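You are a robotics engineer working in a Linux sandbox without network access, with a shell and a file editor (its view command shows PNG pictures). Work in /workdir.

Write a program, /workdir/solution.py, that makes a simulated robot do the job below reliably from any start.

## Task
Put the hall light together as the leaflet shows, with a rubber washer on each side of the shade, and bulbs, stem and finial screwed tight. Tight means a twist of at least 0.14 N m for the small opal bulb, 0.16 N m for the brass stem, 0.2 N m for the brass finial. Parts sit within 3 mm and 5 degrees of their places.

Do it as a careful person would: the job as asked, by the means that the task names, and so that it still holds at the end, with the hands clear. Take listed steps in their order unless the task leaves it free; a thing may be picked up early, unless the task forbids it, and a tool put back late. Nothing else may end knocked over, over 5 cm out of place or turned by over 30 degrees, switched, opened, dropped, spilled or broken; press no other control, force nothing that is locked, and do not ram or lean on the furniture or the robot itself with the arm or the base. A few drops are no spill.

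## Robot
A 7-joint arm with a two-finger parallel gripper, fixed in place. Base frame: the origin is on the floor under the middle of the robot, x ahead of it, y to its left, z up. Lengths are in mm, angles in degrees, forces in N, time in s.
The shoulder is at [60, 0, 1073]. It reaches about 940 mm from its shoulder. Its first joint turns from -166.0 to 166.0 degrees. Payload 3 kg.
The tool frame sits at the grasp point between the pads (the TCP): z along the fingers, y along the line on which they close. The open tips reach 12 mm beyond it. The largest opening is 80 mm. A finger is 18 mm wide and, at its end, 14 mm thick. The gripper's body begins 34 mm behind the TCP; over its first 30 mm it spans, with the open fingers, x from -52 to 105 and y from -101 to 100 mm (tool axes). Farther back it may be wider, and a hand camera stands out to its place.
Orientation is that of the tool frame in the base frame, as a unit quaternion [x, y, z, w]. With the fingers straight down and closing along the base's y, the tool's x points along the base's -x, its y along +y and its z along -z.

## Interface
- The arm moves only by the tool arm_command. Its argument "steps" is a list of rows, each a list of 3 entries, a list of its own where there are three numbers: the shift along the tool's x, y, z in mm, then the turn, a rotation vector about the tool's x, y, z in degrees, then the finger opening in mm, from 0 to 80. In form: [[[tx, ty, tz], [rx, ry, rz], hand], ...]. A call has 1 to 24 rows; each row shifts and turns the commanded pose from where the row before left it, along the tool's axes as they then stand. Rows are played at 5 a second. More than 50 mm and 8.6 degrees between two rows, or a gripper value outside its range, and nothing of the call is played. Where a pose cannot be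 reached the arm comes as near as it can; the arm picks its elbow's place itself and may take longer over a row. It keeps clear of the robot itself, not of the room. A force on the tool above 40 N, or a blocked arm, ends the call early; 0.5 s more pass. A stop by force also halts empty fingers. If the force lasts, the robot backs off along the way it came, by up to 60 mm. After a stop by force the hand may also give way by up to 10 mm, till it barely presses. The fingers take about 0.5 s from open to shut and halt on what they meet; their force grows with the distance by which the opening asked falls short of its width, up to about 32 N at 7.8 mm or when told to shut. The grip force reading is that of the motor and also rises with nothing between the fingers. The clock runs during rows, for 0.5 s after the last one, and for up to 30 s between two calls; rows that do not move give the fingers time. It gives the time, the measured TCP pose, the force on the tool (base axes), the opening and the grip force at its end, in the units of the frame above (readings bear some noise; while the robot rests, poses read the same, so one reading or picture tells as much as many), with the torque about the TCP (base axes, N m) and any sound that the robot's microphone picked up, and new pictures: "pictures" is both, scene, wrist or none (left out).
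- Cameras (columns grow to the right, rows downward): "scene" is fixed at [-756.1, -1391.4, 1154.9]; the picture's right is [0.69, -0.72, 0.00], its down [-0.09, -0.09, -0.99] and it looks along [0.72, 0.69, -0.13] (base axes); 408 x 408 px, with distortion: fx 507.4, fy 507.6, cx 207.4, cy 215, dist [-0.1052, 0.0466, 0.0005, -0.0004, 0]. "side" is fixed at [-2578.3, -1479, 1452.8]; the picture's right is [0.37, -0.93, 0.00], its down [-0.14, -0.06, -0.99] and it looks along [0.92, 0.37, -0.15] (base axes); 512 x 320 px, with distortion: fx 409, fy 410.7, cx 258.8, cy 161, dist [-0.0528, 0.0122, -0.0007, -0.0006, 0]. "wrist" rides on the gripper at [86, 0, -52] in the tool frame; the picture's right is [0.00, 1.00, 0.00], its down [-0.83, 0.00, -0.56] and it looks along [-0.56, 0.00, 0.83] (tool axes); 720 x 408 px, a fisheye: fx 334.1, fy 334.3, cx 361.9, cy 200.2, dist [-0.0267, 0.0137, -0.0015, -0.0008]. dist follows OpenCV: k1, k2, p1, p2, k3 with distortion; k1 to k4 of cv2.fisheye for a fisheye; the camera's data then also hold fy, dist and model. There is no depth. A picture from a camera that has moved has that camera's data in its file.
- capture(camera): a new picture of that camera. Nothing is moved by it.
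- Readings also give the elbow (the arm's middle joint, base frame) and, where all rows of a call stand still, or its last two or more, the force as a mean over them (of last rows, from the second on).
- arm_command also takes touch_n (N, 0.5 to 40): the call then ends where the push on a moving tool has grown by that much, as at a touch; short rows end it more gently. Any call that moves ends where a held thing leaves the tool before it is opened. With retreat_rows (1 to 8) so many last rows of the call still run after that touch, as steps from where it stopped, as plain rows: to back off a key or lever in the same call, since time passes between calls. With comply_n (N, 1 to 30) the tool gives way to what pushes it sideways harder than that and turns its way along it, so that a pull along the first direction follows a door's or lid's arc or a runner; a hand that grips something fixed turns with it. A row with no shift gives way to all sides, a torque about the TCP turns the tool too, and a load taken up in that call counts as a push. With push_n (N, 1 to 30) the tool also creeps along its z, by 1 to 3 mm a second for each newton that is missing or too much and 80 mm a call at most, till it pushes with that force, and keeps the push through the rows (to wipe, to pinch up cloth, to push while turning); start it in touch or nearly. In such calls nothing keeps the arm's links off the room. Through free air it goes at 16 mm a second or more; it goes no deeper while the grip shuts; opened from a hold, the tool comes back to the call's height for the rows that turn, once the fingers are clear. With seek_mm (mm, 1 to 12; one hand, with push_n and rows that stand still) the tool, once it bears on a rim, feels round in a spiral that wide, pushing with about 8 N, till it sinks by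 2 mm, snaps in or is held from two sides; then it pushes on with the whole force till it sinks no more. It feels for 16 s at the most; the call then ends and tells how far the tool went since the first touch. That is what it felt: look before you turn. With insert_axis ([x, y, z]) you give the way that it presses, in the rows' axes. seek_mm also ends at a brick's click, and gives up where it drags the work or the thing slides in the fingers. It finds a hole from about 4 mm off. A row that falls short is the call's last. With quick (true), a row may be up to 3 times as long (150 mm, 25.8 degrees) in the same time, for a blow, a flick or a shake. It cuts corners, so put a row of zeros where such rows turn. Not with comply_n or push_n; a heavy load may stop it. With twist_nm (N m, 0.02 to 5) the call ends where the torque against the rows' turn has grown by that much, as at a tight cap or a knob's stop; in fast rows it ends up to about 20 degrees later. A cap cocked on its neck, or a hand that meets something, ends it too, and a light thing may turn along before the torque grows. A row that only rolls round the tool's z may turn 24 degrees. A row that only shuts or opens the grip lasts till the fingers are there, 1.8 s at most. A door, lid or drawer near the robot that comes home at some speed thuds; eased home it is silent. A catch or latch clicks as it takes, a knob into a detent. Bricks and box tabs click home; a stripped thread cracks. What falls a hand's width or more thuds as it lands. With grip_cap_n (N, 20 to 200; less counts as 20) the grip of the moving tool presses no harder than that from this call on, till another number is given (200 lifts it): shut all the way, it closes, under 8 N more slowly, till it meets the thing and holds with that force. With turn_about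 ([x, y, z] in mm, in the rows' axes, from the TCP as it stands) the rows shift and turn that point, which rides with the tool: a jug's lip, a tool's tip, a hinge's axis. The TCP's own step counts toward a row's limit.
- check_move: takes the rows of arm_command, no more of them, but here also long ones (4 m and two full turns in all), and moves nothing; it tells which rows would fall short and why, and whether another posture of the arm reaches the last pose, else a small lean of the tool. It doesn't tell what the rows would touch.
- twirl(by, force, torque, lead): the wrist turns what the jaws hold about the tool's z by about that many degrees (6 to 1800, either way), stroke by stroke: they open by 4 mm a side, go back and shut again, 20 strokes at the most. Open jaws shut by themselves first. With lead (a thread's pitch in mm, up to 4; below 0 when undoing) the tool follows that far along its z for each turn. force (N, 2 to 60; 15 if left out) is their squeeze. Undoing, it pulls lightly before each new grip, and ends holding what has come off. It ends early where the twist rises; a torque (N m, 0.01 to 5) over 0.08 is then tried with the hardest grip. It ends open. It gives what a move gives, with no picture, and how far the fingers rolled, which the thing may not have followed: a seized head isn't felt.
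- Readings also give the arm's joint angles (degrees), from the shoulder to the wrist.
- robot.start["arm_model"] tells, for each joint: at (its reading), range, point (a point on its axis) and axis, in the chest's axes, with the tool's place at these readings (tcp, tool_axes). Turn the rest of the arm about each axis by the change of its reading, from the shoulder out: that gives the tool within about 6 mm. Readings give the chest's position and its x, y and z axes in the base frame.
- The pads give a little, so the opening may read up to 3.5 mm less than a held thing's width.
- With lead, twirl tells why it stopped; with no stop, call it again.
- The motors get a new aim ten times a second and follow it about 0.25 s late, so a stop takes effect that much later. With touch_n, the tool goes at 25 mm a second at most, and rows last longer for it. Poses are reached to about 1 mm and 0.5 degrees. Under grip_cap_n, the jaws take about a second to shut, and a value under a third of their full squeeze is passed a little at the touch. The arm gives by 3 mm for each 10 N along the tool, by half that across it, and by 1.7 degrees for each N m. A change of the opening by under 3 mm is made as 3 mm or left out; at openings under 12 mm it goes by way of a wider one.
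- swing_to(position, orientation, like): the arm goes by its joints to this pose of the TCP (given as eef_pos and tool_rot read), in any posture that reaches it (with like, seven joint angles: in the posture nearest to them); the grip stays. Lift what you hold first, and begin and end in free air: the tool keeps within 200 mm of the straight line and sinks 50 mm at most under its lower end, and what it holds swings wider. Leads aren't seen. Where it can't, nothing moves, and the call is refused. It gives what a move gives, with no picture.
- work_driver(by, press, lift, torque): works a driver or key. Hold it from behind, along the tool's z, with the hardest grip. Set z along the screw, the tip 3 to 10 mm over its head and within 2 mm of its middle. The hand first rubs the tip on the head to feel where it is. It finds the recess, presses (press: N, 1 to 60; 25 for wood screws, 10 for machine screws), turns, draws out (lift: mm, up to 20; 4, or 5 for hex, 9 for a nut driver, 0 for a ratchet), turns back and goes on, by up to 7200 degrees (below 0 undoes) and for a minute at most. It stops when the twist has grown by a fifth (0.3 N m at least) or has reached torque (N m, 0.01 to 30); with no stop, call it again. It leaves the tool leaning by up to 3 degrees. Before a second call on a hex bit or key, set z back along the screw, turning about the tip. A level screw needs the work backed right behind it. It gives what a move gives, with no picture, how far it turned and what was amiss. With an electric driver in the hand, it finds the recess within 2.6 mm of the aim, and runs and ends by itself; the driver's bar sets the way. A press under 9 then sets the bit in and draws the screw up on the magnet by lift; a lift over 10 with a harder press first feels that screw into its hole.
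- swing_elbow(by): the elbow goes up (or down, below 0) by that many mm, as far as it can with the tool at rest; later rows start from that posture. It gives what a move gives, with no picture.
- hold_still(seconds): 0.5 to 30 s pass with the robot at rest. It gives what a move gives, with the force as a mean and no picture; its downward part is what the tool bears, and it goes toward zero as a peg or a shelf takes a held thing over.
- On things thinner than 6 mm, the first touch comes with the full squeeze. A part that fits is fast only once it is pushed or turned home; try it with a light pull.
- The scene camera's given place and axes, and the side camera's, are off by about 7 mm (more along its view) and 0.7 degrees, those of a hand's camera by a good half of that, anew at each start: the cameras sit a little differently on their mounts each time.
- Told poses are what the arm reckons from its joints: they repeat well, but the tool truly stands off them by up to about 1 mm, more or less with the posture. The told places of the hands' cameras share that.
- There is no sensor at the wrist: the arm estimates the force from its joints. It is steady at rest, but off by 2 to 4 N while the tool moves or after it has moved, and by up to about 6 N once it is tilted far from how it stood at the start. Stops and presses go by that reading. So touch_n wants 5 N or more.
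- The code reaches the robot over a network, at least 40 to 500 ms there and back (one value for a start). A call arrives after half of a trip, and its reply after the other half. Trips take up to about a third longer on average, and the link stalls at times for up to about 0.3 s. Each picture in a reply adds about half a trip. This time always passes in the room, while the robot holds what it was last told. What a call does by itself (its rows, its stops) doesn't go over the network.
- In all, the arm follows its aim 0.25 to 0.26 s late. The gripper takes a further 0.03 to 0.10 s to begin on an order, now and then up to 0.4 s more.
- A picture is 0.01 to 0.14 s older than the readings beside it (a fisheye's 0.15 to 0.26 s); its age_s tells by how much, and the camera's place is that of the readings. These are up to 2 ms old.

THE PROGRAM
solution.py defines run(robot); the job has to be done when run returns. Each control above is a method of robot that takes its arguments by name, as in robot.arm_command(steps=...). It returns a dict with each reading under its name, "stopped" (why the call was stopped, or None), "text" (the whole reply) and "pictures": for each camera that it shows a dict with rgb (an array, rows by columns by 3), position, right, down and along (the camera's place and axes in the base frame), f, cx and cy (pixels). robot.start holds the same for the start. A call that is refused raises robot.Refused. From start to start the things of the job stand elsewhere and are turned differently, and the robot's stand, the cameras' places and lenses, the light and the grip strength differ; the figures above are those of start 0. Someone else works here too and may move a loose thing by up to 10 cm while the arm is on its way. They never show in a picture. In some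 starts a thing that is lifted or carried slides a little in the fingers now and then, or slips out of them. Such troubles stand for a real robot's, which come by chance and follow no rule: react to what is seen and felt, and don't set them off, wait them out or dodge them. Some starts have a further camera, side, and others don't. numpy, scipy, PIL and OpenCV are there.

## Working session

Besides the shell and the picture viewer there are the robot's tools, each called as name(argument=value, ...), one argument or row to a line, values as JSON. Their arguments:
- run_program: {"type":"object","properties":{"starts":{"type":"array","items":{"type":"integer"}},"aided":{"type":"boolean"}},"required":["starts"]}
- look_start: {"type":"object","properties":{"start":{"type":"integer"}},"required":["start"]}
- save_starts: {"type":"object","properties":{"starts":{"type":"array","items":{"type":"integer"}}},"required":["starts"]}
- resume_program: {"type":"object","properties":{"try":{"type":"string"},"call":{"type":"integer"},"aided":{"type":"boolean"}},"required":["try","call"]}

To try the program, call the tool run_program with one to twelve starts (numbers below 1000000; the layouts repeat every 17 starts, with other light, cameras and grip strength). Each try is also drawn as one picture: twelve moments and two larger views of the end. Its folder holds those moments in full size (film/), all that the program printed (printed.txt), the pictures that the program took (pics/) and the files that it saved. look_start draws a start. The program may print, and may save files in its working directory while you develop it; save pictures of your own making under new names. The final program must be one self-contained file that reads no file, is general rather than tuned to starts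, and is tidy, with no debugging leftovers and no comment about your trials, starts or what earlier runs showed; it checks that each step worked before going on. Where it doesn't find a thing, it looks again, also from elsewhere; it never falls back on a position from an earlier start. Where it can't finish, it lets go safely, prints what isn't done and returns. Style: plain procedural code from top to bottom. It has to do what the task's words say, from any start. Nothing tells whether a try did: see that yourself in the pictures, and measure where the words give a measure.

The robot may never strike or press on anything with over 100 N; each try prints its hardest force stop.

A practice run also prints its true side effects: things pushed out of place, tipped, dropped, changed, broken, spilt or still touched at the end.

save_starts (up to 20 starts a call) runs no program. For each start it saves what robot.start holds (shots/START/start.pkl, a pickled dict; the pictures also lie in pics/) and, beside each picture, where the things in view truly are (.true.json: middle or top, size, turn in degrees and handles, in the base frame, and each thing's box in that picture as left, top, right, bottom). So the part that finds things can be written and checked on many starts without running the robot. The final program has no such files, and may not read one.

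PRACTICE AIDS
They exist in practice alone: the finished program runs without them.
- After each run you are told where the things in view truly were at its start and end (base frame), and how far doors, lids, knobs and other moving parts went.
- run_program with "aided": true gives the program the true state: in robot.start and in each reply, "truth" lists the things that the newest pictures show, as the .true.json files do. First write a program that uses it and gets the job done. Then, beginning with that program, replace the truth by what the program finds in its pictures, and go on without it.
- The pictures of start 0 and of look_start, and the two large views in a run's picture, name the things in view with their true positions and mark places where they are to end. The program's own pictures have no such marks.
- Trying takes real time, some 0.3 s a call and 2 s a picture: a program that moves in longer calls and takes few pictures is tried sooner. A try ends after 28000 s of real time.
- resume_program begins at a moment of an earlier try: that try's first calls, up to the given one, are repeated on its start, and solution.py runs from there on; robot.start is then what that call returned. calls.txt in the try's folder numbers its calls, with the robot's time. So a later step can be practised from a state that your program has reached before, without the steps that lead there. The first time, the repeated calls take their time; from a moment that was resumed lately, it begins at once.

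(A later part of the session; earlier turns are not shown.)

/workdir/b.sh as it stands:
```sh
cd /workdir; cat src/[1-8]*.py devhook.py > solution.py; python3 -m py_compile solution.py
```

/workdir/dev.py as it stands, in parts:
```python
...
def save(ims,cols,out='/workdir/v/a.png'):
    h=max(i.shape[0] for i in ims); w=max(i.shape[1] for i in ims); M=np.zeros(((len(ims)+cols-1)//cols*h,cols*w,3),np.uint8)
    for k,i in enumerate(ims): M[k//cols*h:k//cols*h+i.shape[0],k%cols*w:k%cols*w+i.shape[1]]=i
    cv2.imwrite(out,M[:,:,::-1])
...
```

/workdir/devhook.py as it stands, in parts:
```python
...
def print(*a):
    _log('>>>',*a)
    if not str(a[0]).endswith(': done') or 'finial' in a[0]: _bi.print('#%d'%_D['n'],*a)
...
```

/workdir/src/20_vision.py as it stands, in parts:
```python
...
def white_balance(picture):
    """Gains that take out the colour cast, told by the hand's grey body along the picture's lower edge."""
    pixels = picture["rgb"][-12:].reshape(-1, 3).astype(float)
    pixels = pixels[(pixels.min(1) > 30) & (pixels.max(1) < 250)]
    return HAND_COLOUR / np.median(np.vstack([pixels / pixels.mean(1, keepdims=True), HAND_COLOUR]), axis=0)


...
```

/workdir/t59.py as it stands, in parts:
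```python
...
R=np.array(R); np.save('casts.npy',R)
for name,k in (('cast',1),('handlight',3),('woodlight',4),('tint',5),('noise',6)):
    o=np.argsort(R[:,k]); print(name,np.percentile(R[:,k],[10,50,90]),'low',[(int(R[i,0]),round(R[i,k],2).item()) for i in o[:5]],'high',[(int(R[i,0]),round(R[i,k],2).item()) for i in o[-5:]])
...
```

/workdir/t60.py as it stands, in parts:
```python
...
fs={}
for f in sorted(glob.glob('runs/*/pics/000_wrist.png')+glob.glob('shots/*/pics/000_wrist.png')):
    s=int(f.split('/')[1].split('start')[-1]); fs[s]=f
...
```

View /workdir/v/a.png

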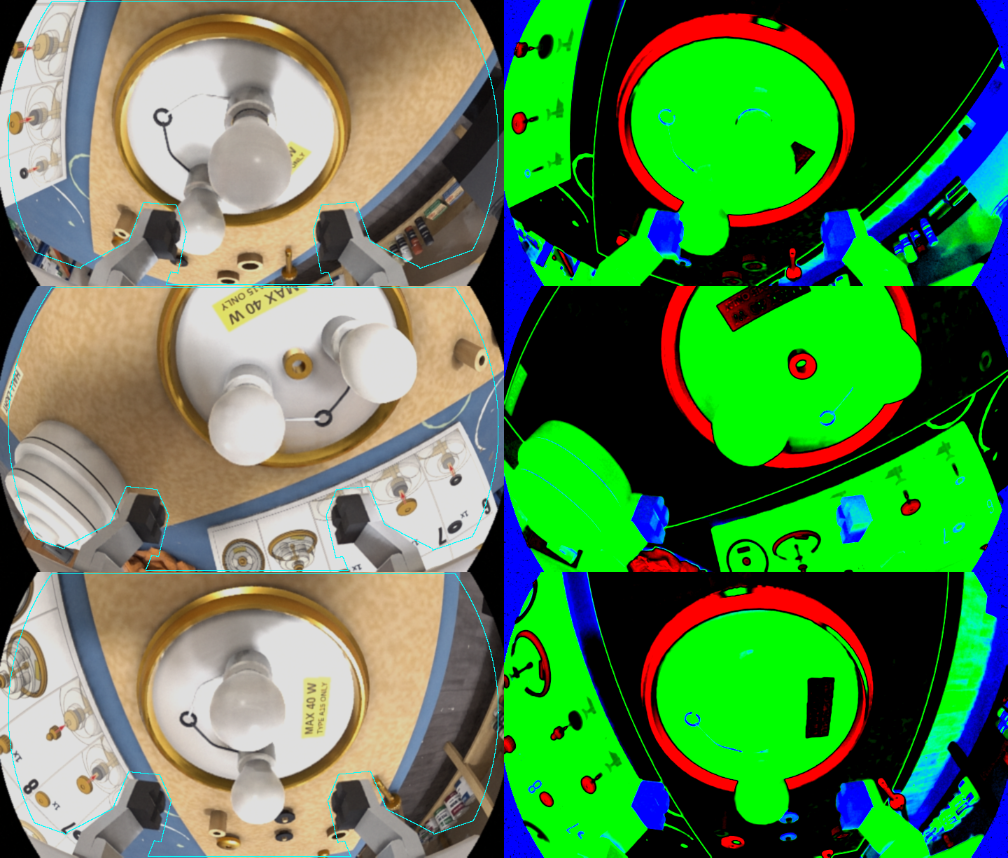

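save_starts(
  starts=[1020,1021,1022,1023,1024,1025,1026,1027,1028,1029,1030,1031,1032,1033,1034,1035,1036,1037,1038,1039],
)

```text
shots/1020: start.pkl, pics/000_scene.true.json, pics/000_wrist.true.json, pics/000_side.true.json
shots/1021: start.pkl, pics/000_scene.true.json, pics/000_wrist.true.json, pics/000_side.true.json
shots/1022: start.pkl, pics/000_scene.true.json, pics/000_wrist.true.json, pics/000_side.true.json
shots/1023: start.pkl, pics/000_scene.true.json, pics/000_wrist.true.json, pics/000_side.true.json
shots/1024: start.pkl, pics/000_scene.true.json, pics/000_wrist.true.json, pics/000_side.true.json
shots/1025: start.pkl, pics/000_scene.true.json, pics/000_wrist.true.json, pics/000_side.true.json
shots/1026: start.pkl, pics/000_scene.true.json, pics/000_wrist.true.json, pics/000_side.true.json
shots/1027: start.pkl, pics/000_scene.true.json, pics/000_wrist.true.json, pics/000_side.true.json
shots/1028: start.pkl, pics/000_scene.true.json, pics/000_wrist.true.json, pics/000_side.true.json
shots/1029: start.pkl, pics/000_scene.true.json, pics/000_wrist.true.json, pics/000_side.true.json
shots/1030: start.pkl, pics/000_scene.true.json, pics/000_wrist.true.json, pics/000_side.true.json
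shots/1031: start.pkl, pics/000_scene.true.json, pics/000_wrist.true.json, pics/000_side.true.json
shots/1032: start.pkl, pics/000_scene.true.json, pics/000_wrist.true.json, pics/000_side.true.json
shots/1033: start.pkl, pics/000_scene.true.json, pics/000_wrist.true.json, pics/000_side.true.json
shots/1034: start.pkl, pics/000_scene.true.json, pics/000_wrist.true.json, pics/000_side.true.json
shots/1035: start.pkl, pics/000_scene.true.json, pics/000_wrist.true.json, pics/000_side.true.json
shots/1036: start.pkl, pics/000_scene.true.json, pics/000_wrist.true.json, pics/000_side.true.json
shots/1037: start.pkl, pics/000_scene.true.json, pics/000_wrist.true.json, pics/000_side.true.json
shots/1038: start.pkl, pics/000_scene.true.json, pics/000_wrist.true.json, pics/000_side.true.json
shots/1039: start.pkl, pics/000_scene.true.json, pics/000_wrist.true.json, pics/000_side.true.json
```

save_starts(
  starts=[1040,1041,1042,1043,1044,1045,1046,1047,1048,1049,1050,1051,1052,1053,1054,1055,1056,1057,1058,1059],
)

```text
shots/1040: start.pkl, pics/000_scene.true.json, pics/000_wrist.true.json, pics/000_side.true.json
shots/1041: start.pkl, pics/000_scene.true.json, pics/000_wrist.true.json, pics/000_side.true.json
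shots/1042: start.pkl, pics/000_scene.true.json, pics/000_wrist.true.json, pics/000_side.true.json
shots/1043: start.pkl, pics/000_scene.true.json, pics/000_wrist.true.json, pics/000_side.true.json
shots/1044: start.pkl, pics/000_scene.true.json, pics/000_wrist.true.json, pics/000_side.true.json
shots/1045: start.pkl, pics/000_scene.true.json, pics/000_wrist.true.json, pics/000_side.true.json
shots/1046: start.pkl, pics/000_scene.true.json, pics/000_wrist.true.json, pics/000_side.true.json
shots/1047: start.pkl, pics/000_scene.true.json, pics/000_wrist.true.json, pics/000_side.true.json
shots/1048: start.pkl, pics/000_scene.true.json, pics/000_wrist.true.json, pics/000_side.true.json
shots/1049: start.pkl, pics/000_scene.true.json, pics/000_wrist.true.json, pics/000_side.true.json
shots/1050: start.pkl, pics/000_scene.true.json, pics/000_wrist.true.json, pics/000_side.true.json
shots/1051: start.pkl, pics/000_scene.true.json, pics/000_wrist.true.json, pics/000_side.true.json
shots/1052: start.pkl, pics/000_scene.true.json, pics/000_wrist.true.json, pics/000_side.true.json
shots/1053: start.pkl, pics/000_scene.true.json, pics/000_wrist.true.json, pics/000_side.true.json
shots/1054: start.pkl, pics/000_scene.true.json, pics/000_wrist.true.json, pics/000_side.true.json
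shots/1055: start.pkl, pics/000_scene.true.json, pics/000_wrist.true.json, pics/000_side.true.json
shots/1056: start.pkl, pics/000_scene.true.json, pics/000_wrist.true.json, pics/000_side.true.json
shots/1057: start.pkl, pics/000_scene.true.json, pics/000_wrist.true.json, pics/000_side.true.json
shots/1058: start.pkl, pics/000_scene.true.json, pics/000_wrist.true.json, pics/000_side.true.json
shots/1059: start.pkl, pics/000_scene.true.json, pics/000_wrist.true.json, pics/000_side.true.json
```

save_starts(
  starts=[1060,1061,1062,1063,1064,1065,1066,1067,1068,1069,1070,1071,1072,1073,1074,1075,1076,1077,1078,1079],
)

```text
shots/1060: start.pkl, pics/000_scene.true.json, pics/000_wrist.true.json, pics/000_side.true.json
shots/1061: start.pkl, pics/000_scene.true.json, pics/000_wrist.true.json, pics/000_side.true.json
shots/1062: start.pkl, pics/000_scene.true.json, pics/000_wrist.true.json, pics/000_side.true.json
shots/1063: start.pkl, pics/000_scene.true.json, pics/000_wrist.true.json, pics/000_side.true.json
shots/1064: start.pkl, pics/000_scene.true.json, pics/000_wrist.true.json, pics/000_side.true.json
shots/1065: start.pkl, pics/000_scene.true.json, pics/000_wrist.true.json, pics/000_side.true.json
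shots/1066: start.pkl, pics/000_scene.true.json, pics/000_wrist.true.json, pics/000_side.true.json
shots/1067: start.pkl, pics/000_scene.true.json, pics/000_wrist.true.json, pics/000_side.true.json
shots/1068: start.pkl, pics/000_scene.true.json, pics/000_wrist.true.json, pics/000_side.true.json
shots/1069: start.pkl, pics/000_scene.true.json, pics/000_wrist.true.json, pics/000_side.true.json
shots/1070: start.pkl, pics/000_scene.true.json, pics/000_wrist.true.json, pics/000_side.true.json
shots/1071: start.pkl, pics/000_scene.true.json, pics/000_wrist.true.json, pics/000_side.true.json
shots/1072: start.pkl, pics/000_scene.true.json, pics/000_wrist.true.json, pics/000_side.true.json
shots/1073: start.pkl, pics/000_scene.true.json, pics/000_wrist.true.json, pics/000_side.true.json
shots/1074: start.pkl, pics/000_scene.true.json, pics/000_wrist.true.json, pics/000_side.true.json
shots/1075: start.pkl, pics/000_scene.true.json, pics/000_wrist.true.json, pics/000_side.true.json
shots/1076: start.pkl, pics/000_scene.true.json, pics/000_wrist.true.json, pics/000_side.true.json
shots/1077: start.pkl, pics/000_scene.true.json, pics/000_wrist.true.json, pics/000_side.true.json
shots/1078: start.pkl, pics/000_scene.true.json, pics/000_wrist.true.json, pics/000_side.true.json
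shots/1079: start.pkl, pics/000_scene.true.json, pics/000_wrist.true.json, pics/000_side.true.json
```

save_starts(
  starts=[1080,1081,1082,1083,1084,1085,1086,1087,1088,1089,1090,1091,1092,1093,1094,1095,1096,1097,1098,1099],
)

```text
shots/1080: start.pkl, pics/000_scene.true.json, pics/000_wrist.true.json, pics/000_side.true.json
shots/1081: start.pkl, pics/000_scene.true.json, pics/000_wrist.true.json, pics/000_side.true.json
shots/1082: start.pkl, pics/000_scene.true.json, pics/000_wrist.true.json, pics/000_side.true.json
shots/1083: start.pkl, pics/000_scene.true.json, pics/000_wrist.true.json, pics/000_side.true.json
shots/1084: start.pkl, pics/000_scene.true.json, pics/000_wrist.true.json, pics/000_side.true.json
shots/1085: start.pkl, pics/000_scene.true.json, pics/000_wrist.true.json, pics/000_side.true.json
shots/1086: start.pkl, pics/000_scene.true.json, pics/000_wrist.true.json, pics/000_side.true.json
shots/1087: start.pkl, pics/000_scene.true.json, pics/000_wrist.true.json, pics/000_side.true.json
shots/1088: start.pkl, pics/000_scene.true.json, pics/000_wrist.true.json, pics/000_side.true.json
shots/1089: start.pkl, pics/000_scene.true.json, pics/000_wrist.true.json, pics/000_side.true.json
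shots/1090: start.pkl, pics/000_scene.true.json, pics/000_wrist.true.json, pics/000_side.true.json
shots/1091: start.pkl, pics/000_scene.true.json, pics/000_wrist.true.json, pics/000_side.true.json
shots/1092: start.pkl, pics/000_scene.true.json, pics/000_wrist.true.json, pics/000_side.true.json
shots/1093: start.pkl, pics/000_scene.true.json, pics/000_wrist.true.json, pics/000_side.true.json
shots/1094: start.pkl, pics/000_scene.true.json, pics/000_wrist.true.json, pics/000_side.true.json
shots/1095: start.pkl, pics/000_scene.true.json, pics/000_wrist.true.json, pics/000_side.true.json
shots/1096: start.pkl, pics/000_scene.true.json, pics/000_wrist.true.json, pics/000_side.true.json
shots/1097: start.pkl, pics/000_scene.true.json, pics/000_wrist.true.json, pics/000_side.true.json
shots/1098: start.pkl, pics/000_scene.true.json, pics/000_wrist.true.json, pics/000_side.true.json
shots/1099: start.pkl, pics/000_scene.true.json, pics/000_wrist.true.json, pics/000_side.true.json
```

save_starts(
  starts=[1100,1101,1102,1103,1104,1105,1106,1107,1108,1109,1110,1111,1112,1113,1114,1115,1116,1117,1118,1119],
)

```text
shots/1100: start.pkl, pics/000_scene.true.json, pics/000_wrist.true.json, pics/000_side.true.json
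shots/1101: start.pkl, pics/000_scene.true.json, pics/000_wrist.true.json, pics/000_side.true.json
shots/1102: start.pkl, pics/000_scene.true.json, pics/000_wrist.true.json, pics/000_side.true.json
shots/1103: start.pkl, pics/000_scene.true.json, pics/000_wrist.true.json, pics/000_side.true.json
shots/1104: start.pkl, pics/000_scene.true.json, pics/000_wrist.true.json, pics/000_side.true.json
shots/1105: start.pkl, pics/000_scene.true.json, pics/000_wrist.true.json, pics/000_side.true.json
shots/1106: start.pkl, pics/000_scene.true.json, pics/000_wrist.true.json, pics/000_side.true.json
shots/1107: start.pkl, pics/000_scene.true.json, pics/000_wrist.true.json, pics/000_side.true.json
shots/1108: start.pkl, pics/000_scene.true.json, pics/000_wrist.true.json, pics/000_side.true.json
shots/1109: start.pkl, pics/000_scene.true.json, pics/000_wrist.true.json, pics/000_side.true.json
shots/1110: start.pkl, pics/000_scene.true.json, pics/000_wrist.true.json, pics/000_side.true.json
shots/1111: start.pkl, pics/000_scene.true.json, pics/000_wrist.true.json, pics/000_side.true.json
shots/1112: start.pkl, pics/000_scene.true.json, pics/000_wrist.true.json, pics/000_side.true.json
shots/1113: start.pkl, pics/000_scene.true.json, pics/000_wrist.true.json, pics/000_side.true.json
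shots/1114: start.pkl, pics/000_scene.true.json, pics/000_wrist.true.json, pics/000_side.true.json
shots/1115: start.pkl, pics/000_scene.true.json, pics/000_wrist.true.json, pics/000_side.true.json
shots/1116: start.pkl, pics/000_scene.true.json, pics/000_wrist.true.json, pics/000_side.true.json
shots/1117: start.pkl, pics/000_scene.true.json, pics/000_wrist.true.json, pics/000_side.true.json
shots/1118: start.pkl, pics/000_scene.true.json, pics/000_wrist.true.json, pics/000_side.true.json
shots/1119: start.pkl, pics/000_scene.true.json, pics/000_wrist.true.json, pics/000_side.true.json
```

```bash
cd /workdir && cat > t61.py <<'E'
from dev import *
from PIL import Image
fs={}
for f in sorted(glob.glob('runs/*/pics/000_wrist.png')+glob.glob('shots/*/pics/000_wrist.png')):
    s=int(f.split('/')[1].split('start')[-1]); fs[s]=f
R=[]
ref=np.array(Image.open(fs[0]).convert('L')).astype(np.float32)
stack={s:np.array(Image.open(f).convert('RGB')) for s,f in fs.items()}
def pads(im):
    l=im.mean(2); h=np.median(l[-12:][l[-12:]>30]); return cv2.GaussianBlur(np.float32(l<0.42*h),(0,0),2)
T=np.median([pads(im) for im in list(stack.values())[:80]],axis=0).astype(np.float32)
for s,im in stack.items():
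    g=white_balance(dict(rgb=im)); f=im.astype(np.float32); l=f.mean(2)
    P=pads(im); loc=[]
    for x0 in (170,460):
        r=cv2.matchTemplate(P[240:400,x0-35:x0+125],T[275:365,x0:x0+90],cv2.TM_CCOEFF_NORMED); y,x=np.unravel_index(r.argmax(),r.shape); loc+=[x-35,y-35]
    hand=l[-12:,150:200]; noise=np.median(np.abs(cv2.Laplacian(l,cv2.CV_32F)[-10:-2,150:200]))
    gr=lambda s_:np.percentile(np.hypot(*np.gradient(cv2.GaussianBlur(l,(0,0),s_)))[20:260,100:620],99.5)
    R.append((s,np.log(g[2]/g[:2].mean()),np.log(g[1]/np.sqrt(g[0]*g[2])),np.median(hand),np.mean(f.min(2)>250),noise,gr(.6)/gr(2),(loc[0]+loc[2])/2,(loc[1]+loc[3])/2,loc[2]-loc[0],np.median(l[20:260,100:620])))
R=np.array(R); print(len(R))
for k,name in enumerate(('cast','tint','handlight','clipped','noise','sharp','padx','pady','padspan','level'),1):
    o=np.argsort(R[:,k]); print(name,np.percentile(R[:,k],[10,50,90]),'low',' '.join('%d:%.2f'%(R[i,0],R[i,k]) for i in o[:4]),' high',' '.join('%d:%.2f'%(R[i,0],R[i,k]) for i in o[-4:]))
pick=[int(R[i,0]) for k in (1,5,6,8,10) for i in np.argsort(R[:,k])[[0,1,-2,-1]]]
ims=[]
for s in pick:
    im=cv2.resize(stack[s],None,fx=.5,fy=.5,interpolation=cv2.INTER_AREA); cv2.putText(im,str(s),(2,14),0,.5,(255,0,0),1); ims.append(im)
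save(ims,4)
E
python3 t61.py
```

```text
237
cast [-0.04  0.    0.05] low 508:-0.20 1083:-0.10 1086:-0.09 403:-0.08  high 208:0.09 1113:0.11 1016:0.14 1030:0.15
tint [-0.02 -0.    0.01] low 1030:-0.07 1083:-0.03 1092:-0.03 403:-0.02  high 105:0.02 505:0.02 1054:0.02 508:0.10
handlight [105.53 127.67 152.1 ] low 1112:58.67 1001:82.33 1007:82.33 1071:83.67  high 1088:188.17 14:204.00 1066:253.33 1034:254.67
clipped [0.   0.   0.05] low 4:0.00 15:0.00 201:0.00 113:0.00  high 406:0.10 14:0.10 1051:0.12 309:0.12
noise [2.67 4.   6.33] low 21:1.33 1066:1.33 1034:1.67 214:1.67  high 507:8.33 1038:8.67 29:8.67 217:13.00
sharp [1.75 1.99 2.24] low 1083:1.56 1076:1.56 1058:1.60 1108:1.61  high 10:2.43 508:2.44 1107:2.47 1014:2.48
padx [-7.   1.5 10. ] low 217:-20.00 1088:-18.50 211:-15.00 102:-14.00  high 108:17.00 510:17.50 1074:17.50 1046:18.00
pady [-7.2  1.5 13.2] low 1080:-15.50 106:-14.50 1054:-14.00 303:-12.50  high 211:19.50 1007:20.50 202:22.00 1091:22.00
padspan [-14.   2.  17.] low 112:-23.00 425:-21.00 1088:-21.00 1036:-21.00  high 211:30.00 406:31.00 411:34.00 407:47.00
level [ 99.73 142.   177.53] low 1031:84.00 1062:85.67 1061:88.33 509:89.67  high 110:203.67 1068:204.33 406:213.00 309:221.00
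```

View /workdir/v/a.png

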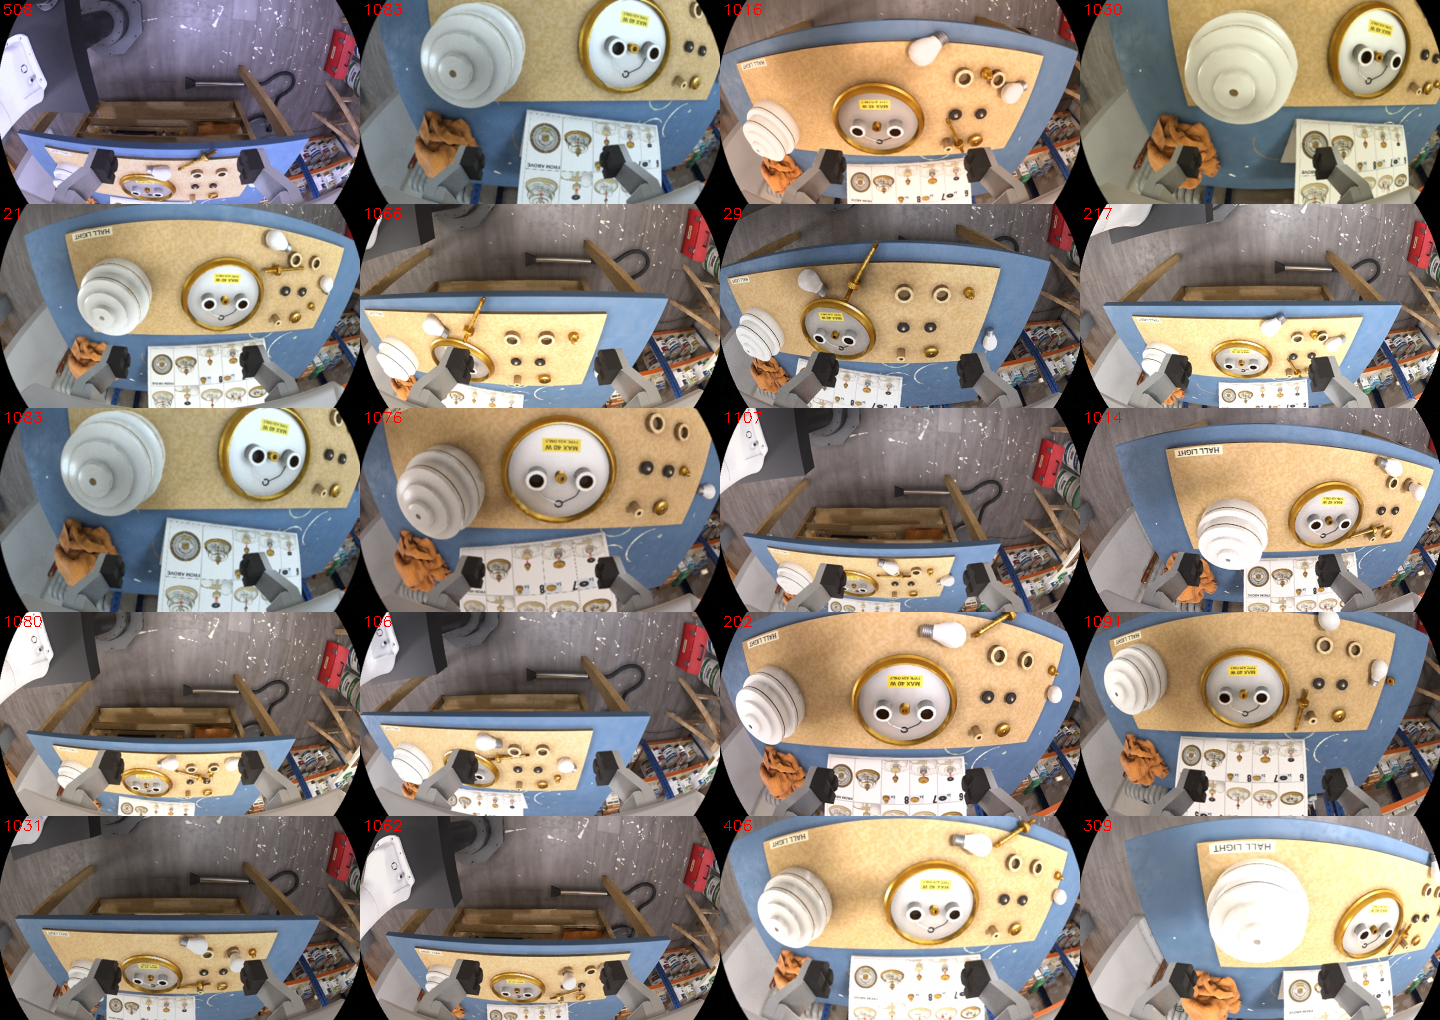

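```bash
cd /workdir && sh b.sh
```

```text
(no output)
```

run_program(
  starts=[508,1083,1016,1030,1066,1034,1112,1091,1080,1007,1051,1088],
  aided=true,
)

```text
start 508: the program ran to its end; ended at 911 s after 223 calls; force stops 0; side effects: none; picture: runs/046_start508/film.png
truly, at the start (base frame, mm): rubber shade washer middle [510.0, 510.0, 762.0], turned -90.0 degrees; stepped glass shade middle [517.0, -21.0, 811.0], turned -21.0 degrees; rubber shade washer middle [510.0, 580.0, 762.0], turned -90.0 degrees; brass trim disc middle [610.0, 595.0, 765.0], turned -90.0 degrees; small opal bulb middle [379.0, 384.0, 772.0], turned -51.0 degrees; small opal bulb middle [489.0, 749.0, 768.0], turned 126.0 degrees; brass stem middle [336.0, 504.0, 756.0], turned -143.0 degrees; brass finial middle [420.0, 708.0, 768.0], turned 33.0 degrees
truly, at the end (base frame, mm): rubber shade washer middle [540.0, 319.0, 872.0], turned -70.0 degrees; stepped glass shade middle [539.0, 319.0, 819.0], turned -22.0 degrees; rubber shade washer middle [540.0, 320.0, 880.0], turned 40.0 degrees; brass trim disc middle [539.0, 320.0, 887.0], turned -140.0 degrees; small opal bulb middle [540.0, 274.0, 804.0], turned -58.0 degrees; small opal bulb middle [540.0, 364.0, 804.0], turned -30.0 degrees; brass stem middle [540.0, 319.0, 833.0], turned -144.0 degrees; brass finial middle [540.0, 319.0, 909.0], turned 29.0 degrees; hall light pan middle [540.0, 319.0, 769.0], turned -90.0 degrees; hall light board middle [510.0, 320.0, 763.0], turned -90.0 degrees; hall light leaflet middle [820.0, 295.0, 873.0], turned -91.0 degrees
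truly, parts that move: white move-in carton left wall turns from 90 (shut) to 0 (open) degrees: 2 at the start, 2 to 2 on the way, 2 at the end; white move-in carton left top flap turns from 90 (shut) to 0 (open) degrees: 0 at the start, 0 to 0 on the way, 0 at the end
#222 finial: done

start 1083: the program ran to its end; ended at 931 s after 226 calls; force stops 0; side effects: none; picture: runs/046_start1083/film.png
truly, at the start (base frame, mm): rubber shade washer middle [510.0, 410.0, 762.0], turned -90.0 degrees; stepped glass shade middle [552.0, -93.0, 811.0], turned -29.0 degrees; rubber shade washer middle [510.0, 480.0, 762.0], turned -90.0 degrees; brass trim disc middle [610.0, 495.0, 765.0], turned -90.0 degrees; small opal bulb middle [376.0, 204.0, 772.0], turned 80.0 degrees; small opal bulb middle [567.0, 682.0, 760.0], turned 59.0 degrees; brass stem middle [357.0, 317.0, 761.0], turned 143.0 degrees; brass finial middle [406.0, 563.0, 768.0], turned -46.0 degrees; hall light pan middle [540.0, 220.0, 769.0], turned -90.0 degrees; hall light board middle [510.0, 220.0, 763.0], turned -90.0 degrees; hall light leaflet middle [841.0, 189.0, 873.0], turned -100.0 degrees
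truly, at the end (base frame, mm): stepped glass shade middle [539.0, 219.0, 819.0], turned -25.0 degrees; brass trim disc middle [539.0, 219.0, 887.0], turned -147.0 degrees; small opal bulb middle [540.0, 264.0, 804.0], turned 94.0 degrees; small opal bulb middle [539.0, 174.0, 804.0], turned 112.0 degrees; brass stem middle [539.0, 219.0, 833.0], turned -81.0 degrees; brass finial middle [539.0, 219.0, 909.0], turned -91.0 degrees; hall light pan middle [539.0, 219.0, 769.0], turned -91.0 degrees; hall light board middle [510.0, 220.0, 763.0], turned -90.0 degrees; hall light leaflet middle [841.0, 189.0, 873.0], turned -100.0 degrees
#225 finial: done

start 1016: the program ran to its end; ended at 959 s after 242 calls; force stops 0; side effects: none; picture: runs/046_start1016/film.png
truly, at the start (base frame, mm): rubber shade washer middle [610.0, 460.0, 762.0], turned -90.0 degrees; stepped glass shade middle [661.0, -76.0, 811.0], turned 30.0 degrees; rubber shade washer middle [610.0, 530.0, 762.0], turned -90.0 degrees; brass trim disc middle [710.0, 545.0, 765.0], turned -90.0 degrees; small opal bulb middle [445.0, 381.0, 770.0], turned -163.0 degrees; small opal bulb middle [533.0, 603.0, 772.0], turned 153.0 degrees; brass stem middle [687.0, 477.0, 764.0], turned -81.0 degrees; brass finial middle [499.0, 514.0, 768.0], turned -128.0 degrees; hall light board middle [610.0, 270.0, 763.0], turned -90.0 degrees; hall light pan middle [640.0, 270.0, 769.0], turned -90.0 degrees
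truly, at the end (base frame, mm): rubber shade washer middle [640.0, 271.0, 872.0], turned -11.0 degrees; stepped glass shade middle [640.0, 271.0, 819.0], turned 22.0 degrees; rubber shade washer middle [640.0, 270.0, 880.0], turned -57.0 degrees; brass trim disc middle [640.0, 270.0, 887.0], turned 67.0 degrees; small opal bulb middle [640.0, 225.0, 804.0], turned -44.0 degrees; small opal bulb middle [640.0, 315.0, 804.0], turned -95.0 degrees; brass stem middle [640.0, 270.0, 833.0], turned -84.0 degrees; brass finial middle [640.0, 270.0, 909.0], turned 165.0 degrees; hall light pan middle [640.0, 270.0, 769.0], turned -90.0 degrees; hall light board middle [610.0, 270.0, 763.0], turned -90.0 degrees; hall light leaflet middle [928.0, 354.0, 873.0], turned -86.0 degrees
#241 finial: done

start 1030: the program ran to its end; ended at 919 s after 326 calls; force stops 0; side effects: none; picture: runs/046_start1030/film.png
truly, at the start (base frame, mm): rubber shade washer middle [510.0, 510.0, 762.0], turned -90.0 degrees; stepped glass shade middle [570.0, 40.0, 811.0], turned -109.0 degrees; rubber shade washer middle [510.0, 580.0, 762.0], turned -90.0 degrees; brass trim disc middle [610.0, 595.0, 765.0], turned -90.0 degrees; small opal bulb middle [383.0, 457.0, 773.0], turned 50.0 degrees; small opal bulb middle [413.0, 646.0, 772.0], turned -89.0 degrees; brass stem middle [371.0, 355.0, 763.0], turned -166.0 degrees; brass finial middle [593.0, 651.0, 768.0], turned -151.0 degrees; hall light pan middle [540.0, 320.0, 769.0], turned -90.0 degrees; hall light board middle [510.0, 320.0, 763.0], turned -90.0 degrees; orange crew t-shirt middle [841.0, -162.0, 786.0], its own corners (two of the hem, then the upper outer ends) [[884.0, -63.0,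 742.0], [865.0, -95.0, 741.0], [801.0, -65.0, 771.0], [815.0, -66.0, 744.0]], the middle of its top edge [820.0, -220.0, 819.0], 12% lying open; hall light leaflet middle [844.0, 358.0, 873.0], turned -97.0 degrees
truly, at the end (base frame, mm): stepped glass shade middle [539.0, 319.0, 819.0], turned -111.0 degrees; brass trim disc middle [540.0, 319.0, 887.0], turned -150.0 degrees; small opal bulb middle [540.0, 365.0, 804.0], turned 79.0 degrees; small opal bulb middle [539.0, 275.0, 804.0], turned -39.0 degrees; brass stem middle [539.0, 319.0, 833.0], turned -49.0 degrees; brass finial middle [654.0, 682.0, 768.0], turned -157.0 degrees; hall light leaflet middle [844.0, 358.0, 873.0], turned -97.0 degrees; hall light pan middle [539.0, 320.0, 769.0], turned -90.0 degrees; hall light board middle [510.0, 320.0, 763.0], turned -90.0 degrees
#231 finial: there is no way to grip the finial where it is
#254 finial: there is no way to grip the finial where it is
#277 finial: there is no way to grip the finial where it is
#300 finial: there is no way to grip the finial where it is
#323 finial: there is no way to grip the finial where it is
#323 Stopped: the finial could not be fitted. Not done: finial.

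start 1066: the program ran to its end; ended at 939 s after 274 calls; force stops 0; side effects: none; picture: runs/046_start1066/film.png
truly, at the start (base frame, mm): rubber shade washer middle [510.0, 410.0, 762.0], turned -90.0 degrees; stepped glass shade middle [552.0, -93.0, 811.0], turned -29.0 degrees; rubber shade washer middle [510.0, 480.0, 762.0], turned -90.0 degrees; brass trim disc middle [610.0, 495.0, 765.0], turned -90.0 degrees; small opal bulb middle [376.0, 204.0, 772.0], turned 80.0 degrees; small opal bulb middle [567.0, 682.0, 760.0], turned 59.0 degrees; brass stem middle [357.0, 317.0, 761.0], turned 143.0 degrees; brass finial middle [406.0, 563.0, 768.0], turned -46.0 degrees
truly, at the end (base frame, mm): stepped glass shade middle [541.0, 220.0, 819.0], turned -21.0 degrees; brass trim disc middle [540.0, 220.0, 887.0], turned -89.0 degrees; small opal bulb middle [540.0, 174.0, 804.0], turned -28.0 degrees; small opal bulb middle [540.0, 264.0, 804.0], turned 122.0 degrees; brass stem middle [540.0, 219.0, 833.0], turned -84.0 degrees; brass finial middle [540.0, 219.0, 909.0], turned -93.0 degrees; hall light pan middle [540.0, 219.0, 769.0], turned -90.0 degrees; hall light board middle [510.0, 220.0, 763.0], turned -90.0 degrees; hall light leaflet middle [841.0, 189.0, 873.0], turned -100.0 degrees
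#273 finial: done

start 1034: the program ran to its end; ended at 862 s after 226 calls; force stops 0; side effects: none; picture: runs/046_start1034/film.png
truly, at the start (base frame, mm): rubber shade washer middle [651.0, -71.0, 762.0], turned -135.0 degrees; stepped glass shade middle [301.0, -450.0, 811.0], turned 81.0 degrees; rubber shade washer middle [700.0, -21.0, 762.0], turned -135.0 degrees; brass trim disc middle [781.0, -81.0, 765.0], turned -135.0 degrees; small opal bulb middle [500.0, -4.0, 772.0], turned -31.0 degrees; small opal bulb middle [640.0, 60.0, 792.0], turned -135.0 degrees; brass stem middle [459.0, -36.0, 758.0], turned 67.0 degrees; brass finial middle [819.0, 81.0, 768.0], turned -38.0 degrees; hall light board middle [516.0, -205.0, 763.0], turned -135.0 degrees; hall light pan middle [537.0, -226.0, 769.0], turned -135.0 degrees
truly, at the end (base frame, mm): stepped glass shade middle [537.0, -225.0, 819.0], turned 80.0 degrees; brass trim disc middle [538.0, -225.0, 887.0], turned 148.0 degrees; small opal bulb middle [506.0, -257.0, 804.0], turned -109.0 degrees; small opal bulb middle [570.0, -194.0, 804.0], turned -132.0 degrees; brass stem middle [538.0, -225.0, 833.0], turned -25.0 degrees; brass finial middle [538.0, -225.0, 909.0], turned -43.0 degrees; hall light pan middle [538.0, -225.0, 769.0], turned -135.0 degrees; hall light board middle [516.0, -205.0, 763.0], turned -135.0 degrees; hall light leaflet middle [777.0, -415.0, 873.0], turned -130.0 degrees
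truly, parts that move: white move-in carton left wall turns from 90 (shut) to 0 (open) degrees: 2 at the start, 2 to 2 on the way, 2 at the end; white move-in carton left top flap turns from 90 (shut) to 0 (open) degrees: 0 at the start, 0 to 0 on the way, 0 at the end
#225 finial: done

start 1112: the program ran to its end; ended at 1015 s after 227 calls; force stops 0; side effects: none; picture: runs/046_start1112/film.png
truly, at the start (base frame, mm): rubber shade washer middle [248.0, 544.0, 765.0], turned -44.0 degrees; stepped glass shade middle [614.0, 156.0, 811.0], turned -135.0 degrees; rubber shade washer middle [198.0, 594.0, 762.0], turned -45.0 degrees; brass trim disc middle [258.0, 675.0, 765.0], turned -45.0 degrees; small opal bulb middle [128.0, 436.0, 772.0], turned 172.0 degrees; small opal bulb middle [162.0, 656.0, 772.0], turned 91.0 degrees; brass stem middle [308.0, 556.0, 767.0], turned -63.0 degrees; brass finial middle [100.0, 627.0, 768.0], turned 122.0 degrees; hall light pan middle [403.0, 431.0, 769.0], turned -45.0 degrees; hall light board middle [382.0, 410.0, 763.0], turned -45.0 degrees
truly, at the end (base frame, mm): stepped glass shade middle [404.0, 430.0, 819.0], turned -131.0 degrees; brass trim disc middle [405.0, 429.0, 887.0], turned -52.0 degrees; small opal bulb middle [373.0, 462.0, 804.0], turned -6.0 degrees; brass finial middle [404.0, 429.0, 909.0], turned 98.0 degrees; hall light pan middle [404.0, 429.0, 769.0], turned -46.0 degrees; hall light board middle [382.0, 410.0, 763.0], turned -45.0 degrees; hall light leaflet middle [621.0, 650.0, 873.0], turned -47.0 degrees
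#226 finial: done

start 1091: the program ran to its end; ended at 913 s after 244 calls; force stops 0; side effects: none; picture: runs/046_start1091/film.png
truly, at the start (base frame, mm): rubber shade washer middle [560.0, 410.0, 762.0], turned -90.0 degrees; stepped glass shade middle [521.0, -87.0, 811.0], turned -155.0 degrees; rubber shade washer middle [560.0, 480.0, 762.0], turned -90.0 degrees; brass trim disc middle [660.0, 495.0, 765.0], turned -90.0 degrees; small opal bulb middle [383.0, 406.0, 769.0], turned -150.0 degrees; small opal bulb middle [513.0, 582.0, 772.0], turned 43.0 degrees; brass stem middle [644.0, 372.0, 764.0], turned -88.0 degrees; brass finial middle [536.0, 675.0, 751.0], turned -170.0 degrees; hall light pan middle [590.0, 220.0, 769.0], turned -90.0 degrees; hall light board middle [560.0, 220.0, 763.0], turned -90.0 degrees
truly, at the end (base frame, mm): stepped glass shade middle [589.0, 221.0, 819.0], turned -157.0 degrees; brass trim disc middle [588.0, 221.0, 887.0], turned 150.0 degrees; small opal bulb middle [589.0, 176.0, 804.0], turned 13.0 degrees; small opal bulb middle [589.0, 266.0, 804.0], turned -67.0 degrees; brass stem middle [589.0, 221.0, 833.0], turned 14.0 degrees; brass finial middle [589.0, 221.0, 909.0], turned 169.0 degrees; hall light pan middle [589.0, 221.0, 769.0], turned -90.0 degrees; hall light board middle [560.0, 220.0, 763.0], turned -90.0 degrees; hall light leaflet middle [858.0, 195.0, 873.0], turned -91.0 degrees
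truly, parts that move: white move-in carton left bottom flap turns from 90 (shut) to 0 (open) degrees: 0 at the start, 0 to 0 on the way, 0 at the end; white move-in carton left wall turns from 90 (shut) to 0 (open) degrees: 2 at the start, 2 to 2 on the way, 2 at the end; white move-in carton left top flap turns from 90 (shut) to 0 (open) degrees: 0 at the start, 0 to 0 on the way, 0 at the end; white move-in carton front top flap turns from 90 (shut) to 0 (open) degrees: 0 at the start, 0 to 0 on the way, 0 at the end
#243 finial: done

start 1080: the program ran to its end; ended at 1082 s after 305 calls; force stops 0; side effects: none; picture: runs/046_start1080/film.png
truly, at the start (base frame, mm): rubber shade washer middle [610.0, 510.0, 762.0], turned -90.0 degrees; stepped glass shade middle [623.0, -35.0, 811.0], turned -78.0 degrees; rubber shade washer middle [610.0, 580.0, 762.0], turned -90.0 degrees; brass trim disc middle [710.0, 595.0, 765.0], turned -90.0 degrees; small opal bulb middle [469.0, 423.0, 772.0], turned -24.0 degrees; small opal bulb middle [474.0, 671.0, 772.0], turned 140.0 degrees; brass stem middle [555.0, 515.0, 764.0], turned -179.0 degrees; brass finial middle [549.0, 589.0, 768.0], turned -150.0 degrees
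truly, at the end (base frame, mm): stepped glass shade middle [639.0, 321.0, 819.0], turned -68.0 degrees; brass trim disc middle [641.0, 321.0, 887.0], turned 49.0 degrees; small opal bulb middle [640.0, 275.0, 804.0], turned -65.0 degrees; small opal bulb middle [640.0, 365.0, 804.0], turned 121.0 degrees; brass stem middle [640.0, 320.0, 833.0], turned -58.0 degrees; brass finial middle [640.0, 320.0, 909.0], turned 155.0 degrees; hall light pan middle [640.0, 320.0, 769.0], turned -90.0 degrees; hall light board middle [610.0, 320.0, 763.0], turned -90.0 degrees; hall light leaflet middle [947.0, 331.0, 873.0], turned -96.0 degrees
#232 finial: the arm was stopped on its way (stopped in row 4: the held thing left the tool; the commanded pose is now the measured one)
#304 finial: done

start 1007: the program ran to its end; ended at 939 s after 243 calls; force stops 0; side effects: none; picture: runs/046_start1007/film.png
truly, at the start (base frame, mm): rubber shade washer middle [510.0, 410.0, 762.0], turned -90.0 degrees; stepped glass shade middle [518.0, -67.0, 811.0], turned -56.0 degrees; rubber shade washer middle [510.0, 480.0, 762.0], turned -90.0 degrees; brass trim disc middle [610.0, 495.0, 765.0], turned -90.0 degrees; small opal bulb middle [370.0, 340.0, 772.0], turned 113.0 degrees; small opal bulb middle [478.0, 578.0, 772.0], turned 87.0 degrees; brass stem middle [441.0, 384.0, 764.0], turned 165.0 degrees; brass finial middle [564.0, 551.0, 768.0], turned -109.0 degrees; hall light pan middle [540.0, 220.0, 769.0], turned -90.0 degrees; hall light board middle [510.0, 220.0, 763.0], turned -90.0 degrees; hall light leaflet middle [828.0, 204.0, 873.0], turned -86.0 degrees
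truly, at the end (base frame, mm): rubber shade washer middle [540.0, 219.0, 872.0], turned -57.0 degrees; stepped glass shade middle [540.0, 219.0, 819.0], turned -53.0 degrees; rubber shade washer middle [540.0, 219.0, 880.0], turned 3.0 degrees; brass trim disc middle [541.0, 219.0, 887.0], turned 154.0 degrees; small opal bulb middle [540.0, 174.0, 804.0], turned -44.0 degrees; small opal bulb middle [541.0, 264.0, 804.0], turned 4.0 degrees; brass stem middle [540.0, 219.0, 833.0], turned -23.0 degrees; brass finial middle [540.0, 219.0, 909.0], turned -118.0 degrees; hall light pan middle [540.0, 219.0, 769.0], turned -90.0 degrees; hall light board middle [510.0, 220.0, 763.0], turned -90.0 degrees; hall light leaflet middle [828.0, 204.0, 873.0], turned -86.0 degrees
truly, parts that move: white move-in carton left wall turns from 90 (shut) to 0 (open) degrees: 2 at the start, 2 to 2 on the way, 2 at the end; white move-in carton left top flap turns from 90 (shut) to 0 (open) degrees: 0 at the start, 0 to 0 on the way, 0 at the end
#242 finial: done

start 1051: the program ran to its end; ended at 913 s after 226 calls; force stops 0; side effects: none; picture: runs/046_start1051/film.png
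truly, at the start (base frame, mm): rubber shade washer middle [651.0, -71.0, 762.0], turned -135.0 degrees; stepped glass shade middle [301.0, -450.0, 811.0], turned 81.0 degrees; rubber shade washer middle [700.0, -21.0, 762.0], turned -135.0 degrees; brass trim disc middle [781.0, -81.0, 765.0], turned -135.0 degrees; small opal bulb middle [500.0, -4.0, 772.0], turned -31.0 degrees; small opal bulb middle [640.0, 60.0, 792.0], turned -135.0 degrees; brass stem middle [459.0, -36.0, 758.0], turned 67.0 degrees; brass finial middle [819.0, 81.0, 768.0], turned -37.0 degrees; hall light pan middle [537.0, -226.0, 769.0], turned -135.0 degrees; hall light board middle [516.0, -205.0, 763.0], turned -135.0 degrees; hall light leaflet middle [777.0, -414.0, 873.0], turned -130.0 degrees
truly, at the end (base frame, mm): rubber shade washer middle [536.0, -225.0, 872.0], turned 168.0 degrees; stepped glass shade middle [536.0, -225.0, 819.0], turned 81.0 degrees; rubber shade washer middle [536.0, -225.0, 880.0], turned -22.0 degrees; brass trim disc middle [536.0, -225.0, 887.0], turned -135.0 degrees; small opal bulb middle [504.0, -257.0, 804.0], turned -108.0 degrees; small opal bulb middle [568.0, -193.0, 804.0], turned -132.0 degrees; brass stem middle [536.0, -225.0, 833.0], turned -25.0 degrees; brass finial middle [536.0, -225.0, 909.0], turned -42.0 degrees; hall light pan middle [536.0, -225.0, 769.0], turned -135.0 degrees; hall light board middle [516.0, -205.0, 763.0], turned -135.0 degrees; hall light leaflet middle [777.0, -414.0, 873.0], turned -130.0 degrees
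truly, parts that move: white move-in carton left wall turns from 90 (shut) to 0 (open) degrees: 2 at the start, 2 to 2 on the way, 2 at the end
#225 finial: done

start 1088: the program ran to its end; ended at 1065 s after 279 calls; force stops 0; side effects: none; picture: runs/046_start1088/film.png
truly, at the start (base frame, mm): rubber shade washer middle [686.0, -35.0, 762.0], turned -135.0 degrees; stepped glass shade middle [331.0, -424.0, 811.0], turned -15.0 degrees; rubber shade washer middle [735.0, 14.0, 762.0], turned -135.0 degrees; brass trim disc middle [817.0, -46.0, 765.0], turned -135.0 degrees; small opal bulb middle [522.0, 9.0, 772.0], turned 58.0 degrees; small opal bulb middle [715.0, 139.0, 771.0], turned 104.0 degrees; brass stem middle [755.0, -138.0, 764.0], turned -71.0 degrees; brass finial middle [622.0, 74.0, 768.0], turned 98.0 degrees; hall light pan middle [573.0, -191.0, 769.0], turned -135.0 degrees; hall light board middle [552.0, -170.0, 763.0], turned -135.0 degrees
truly, at the end (base frame, mm): stepped glass shade middle [572.0, -190.0, 819.0], turned -21.0 degrees; brass trim disc middle [573.0, -191.0, 887.0], turned 159.0 degrees; small opal bulb middle [604.0, -159.0, 804.0], turned 43.0 degrees; small opal bulb middle [541.0, -223.0, 804.0], turned 177.0 degrees; brass stem middle [572.0, -191.0, 833.0], turned -109.0 degrees; brass finial middle [572.0, -191.0, 909.0], turned 18.0 degrees; hall light pan middle [572.0, -191.0, 769.0], turned -135.0 degrees; hall light board middle [552.0, -170.0, 763.0], turned -135.0 degrees; hall light leaflet middle [783.0, -367.0, 873.0], turned -136.0 degrees
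truly, parts that move: white move-in carton left wall turns from 90 (shut) to 0 (open) degrees: 2 at the start, 2 to 2 on the way, 2 at the end; white move-in carton front top flap turns from 90 (shut) to 0 (open) degrees: 0 at the start, 0 to 0 on the way, 0 at the end; white move-in carton left top flap turns from 90 (shut) to 0 (open) degrees: 0 at the start, 0 to 0 on the way, 0 at the end
#95 right bulb: the bulb has shifted in the fingers
#278 finial: done
```

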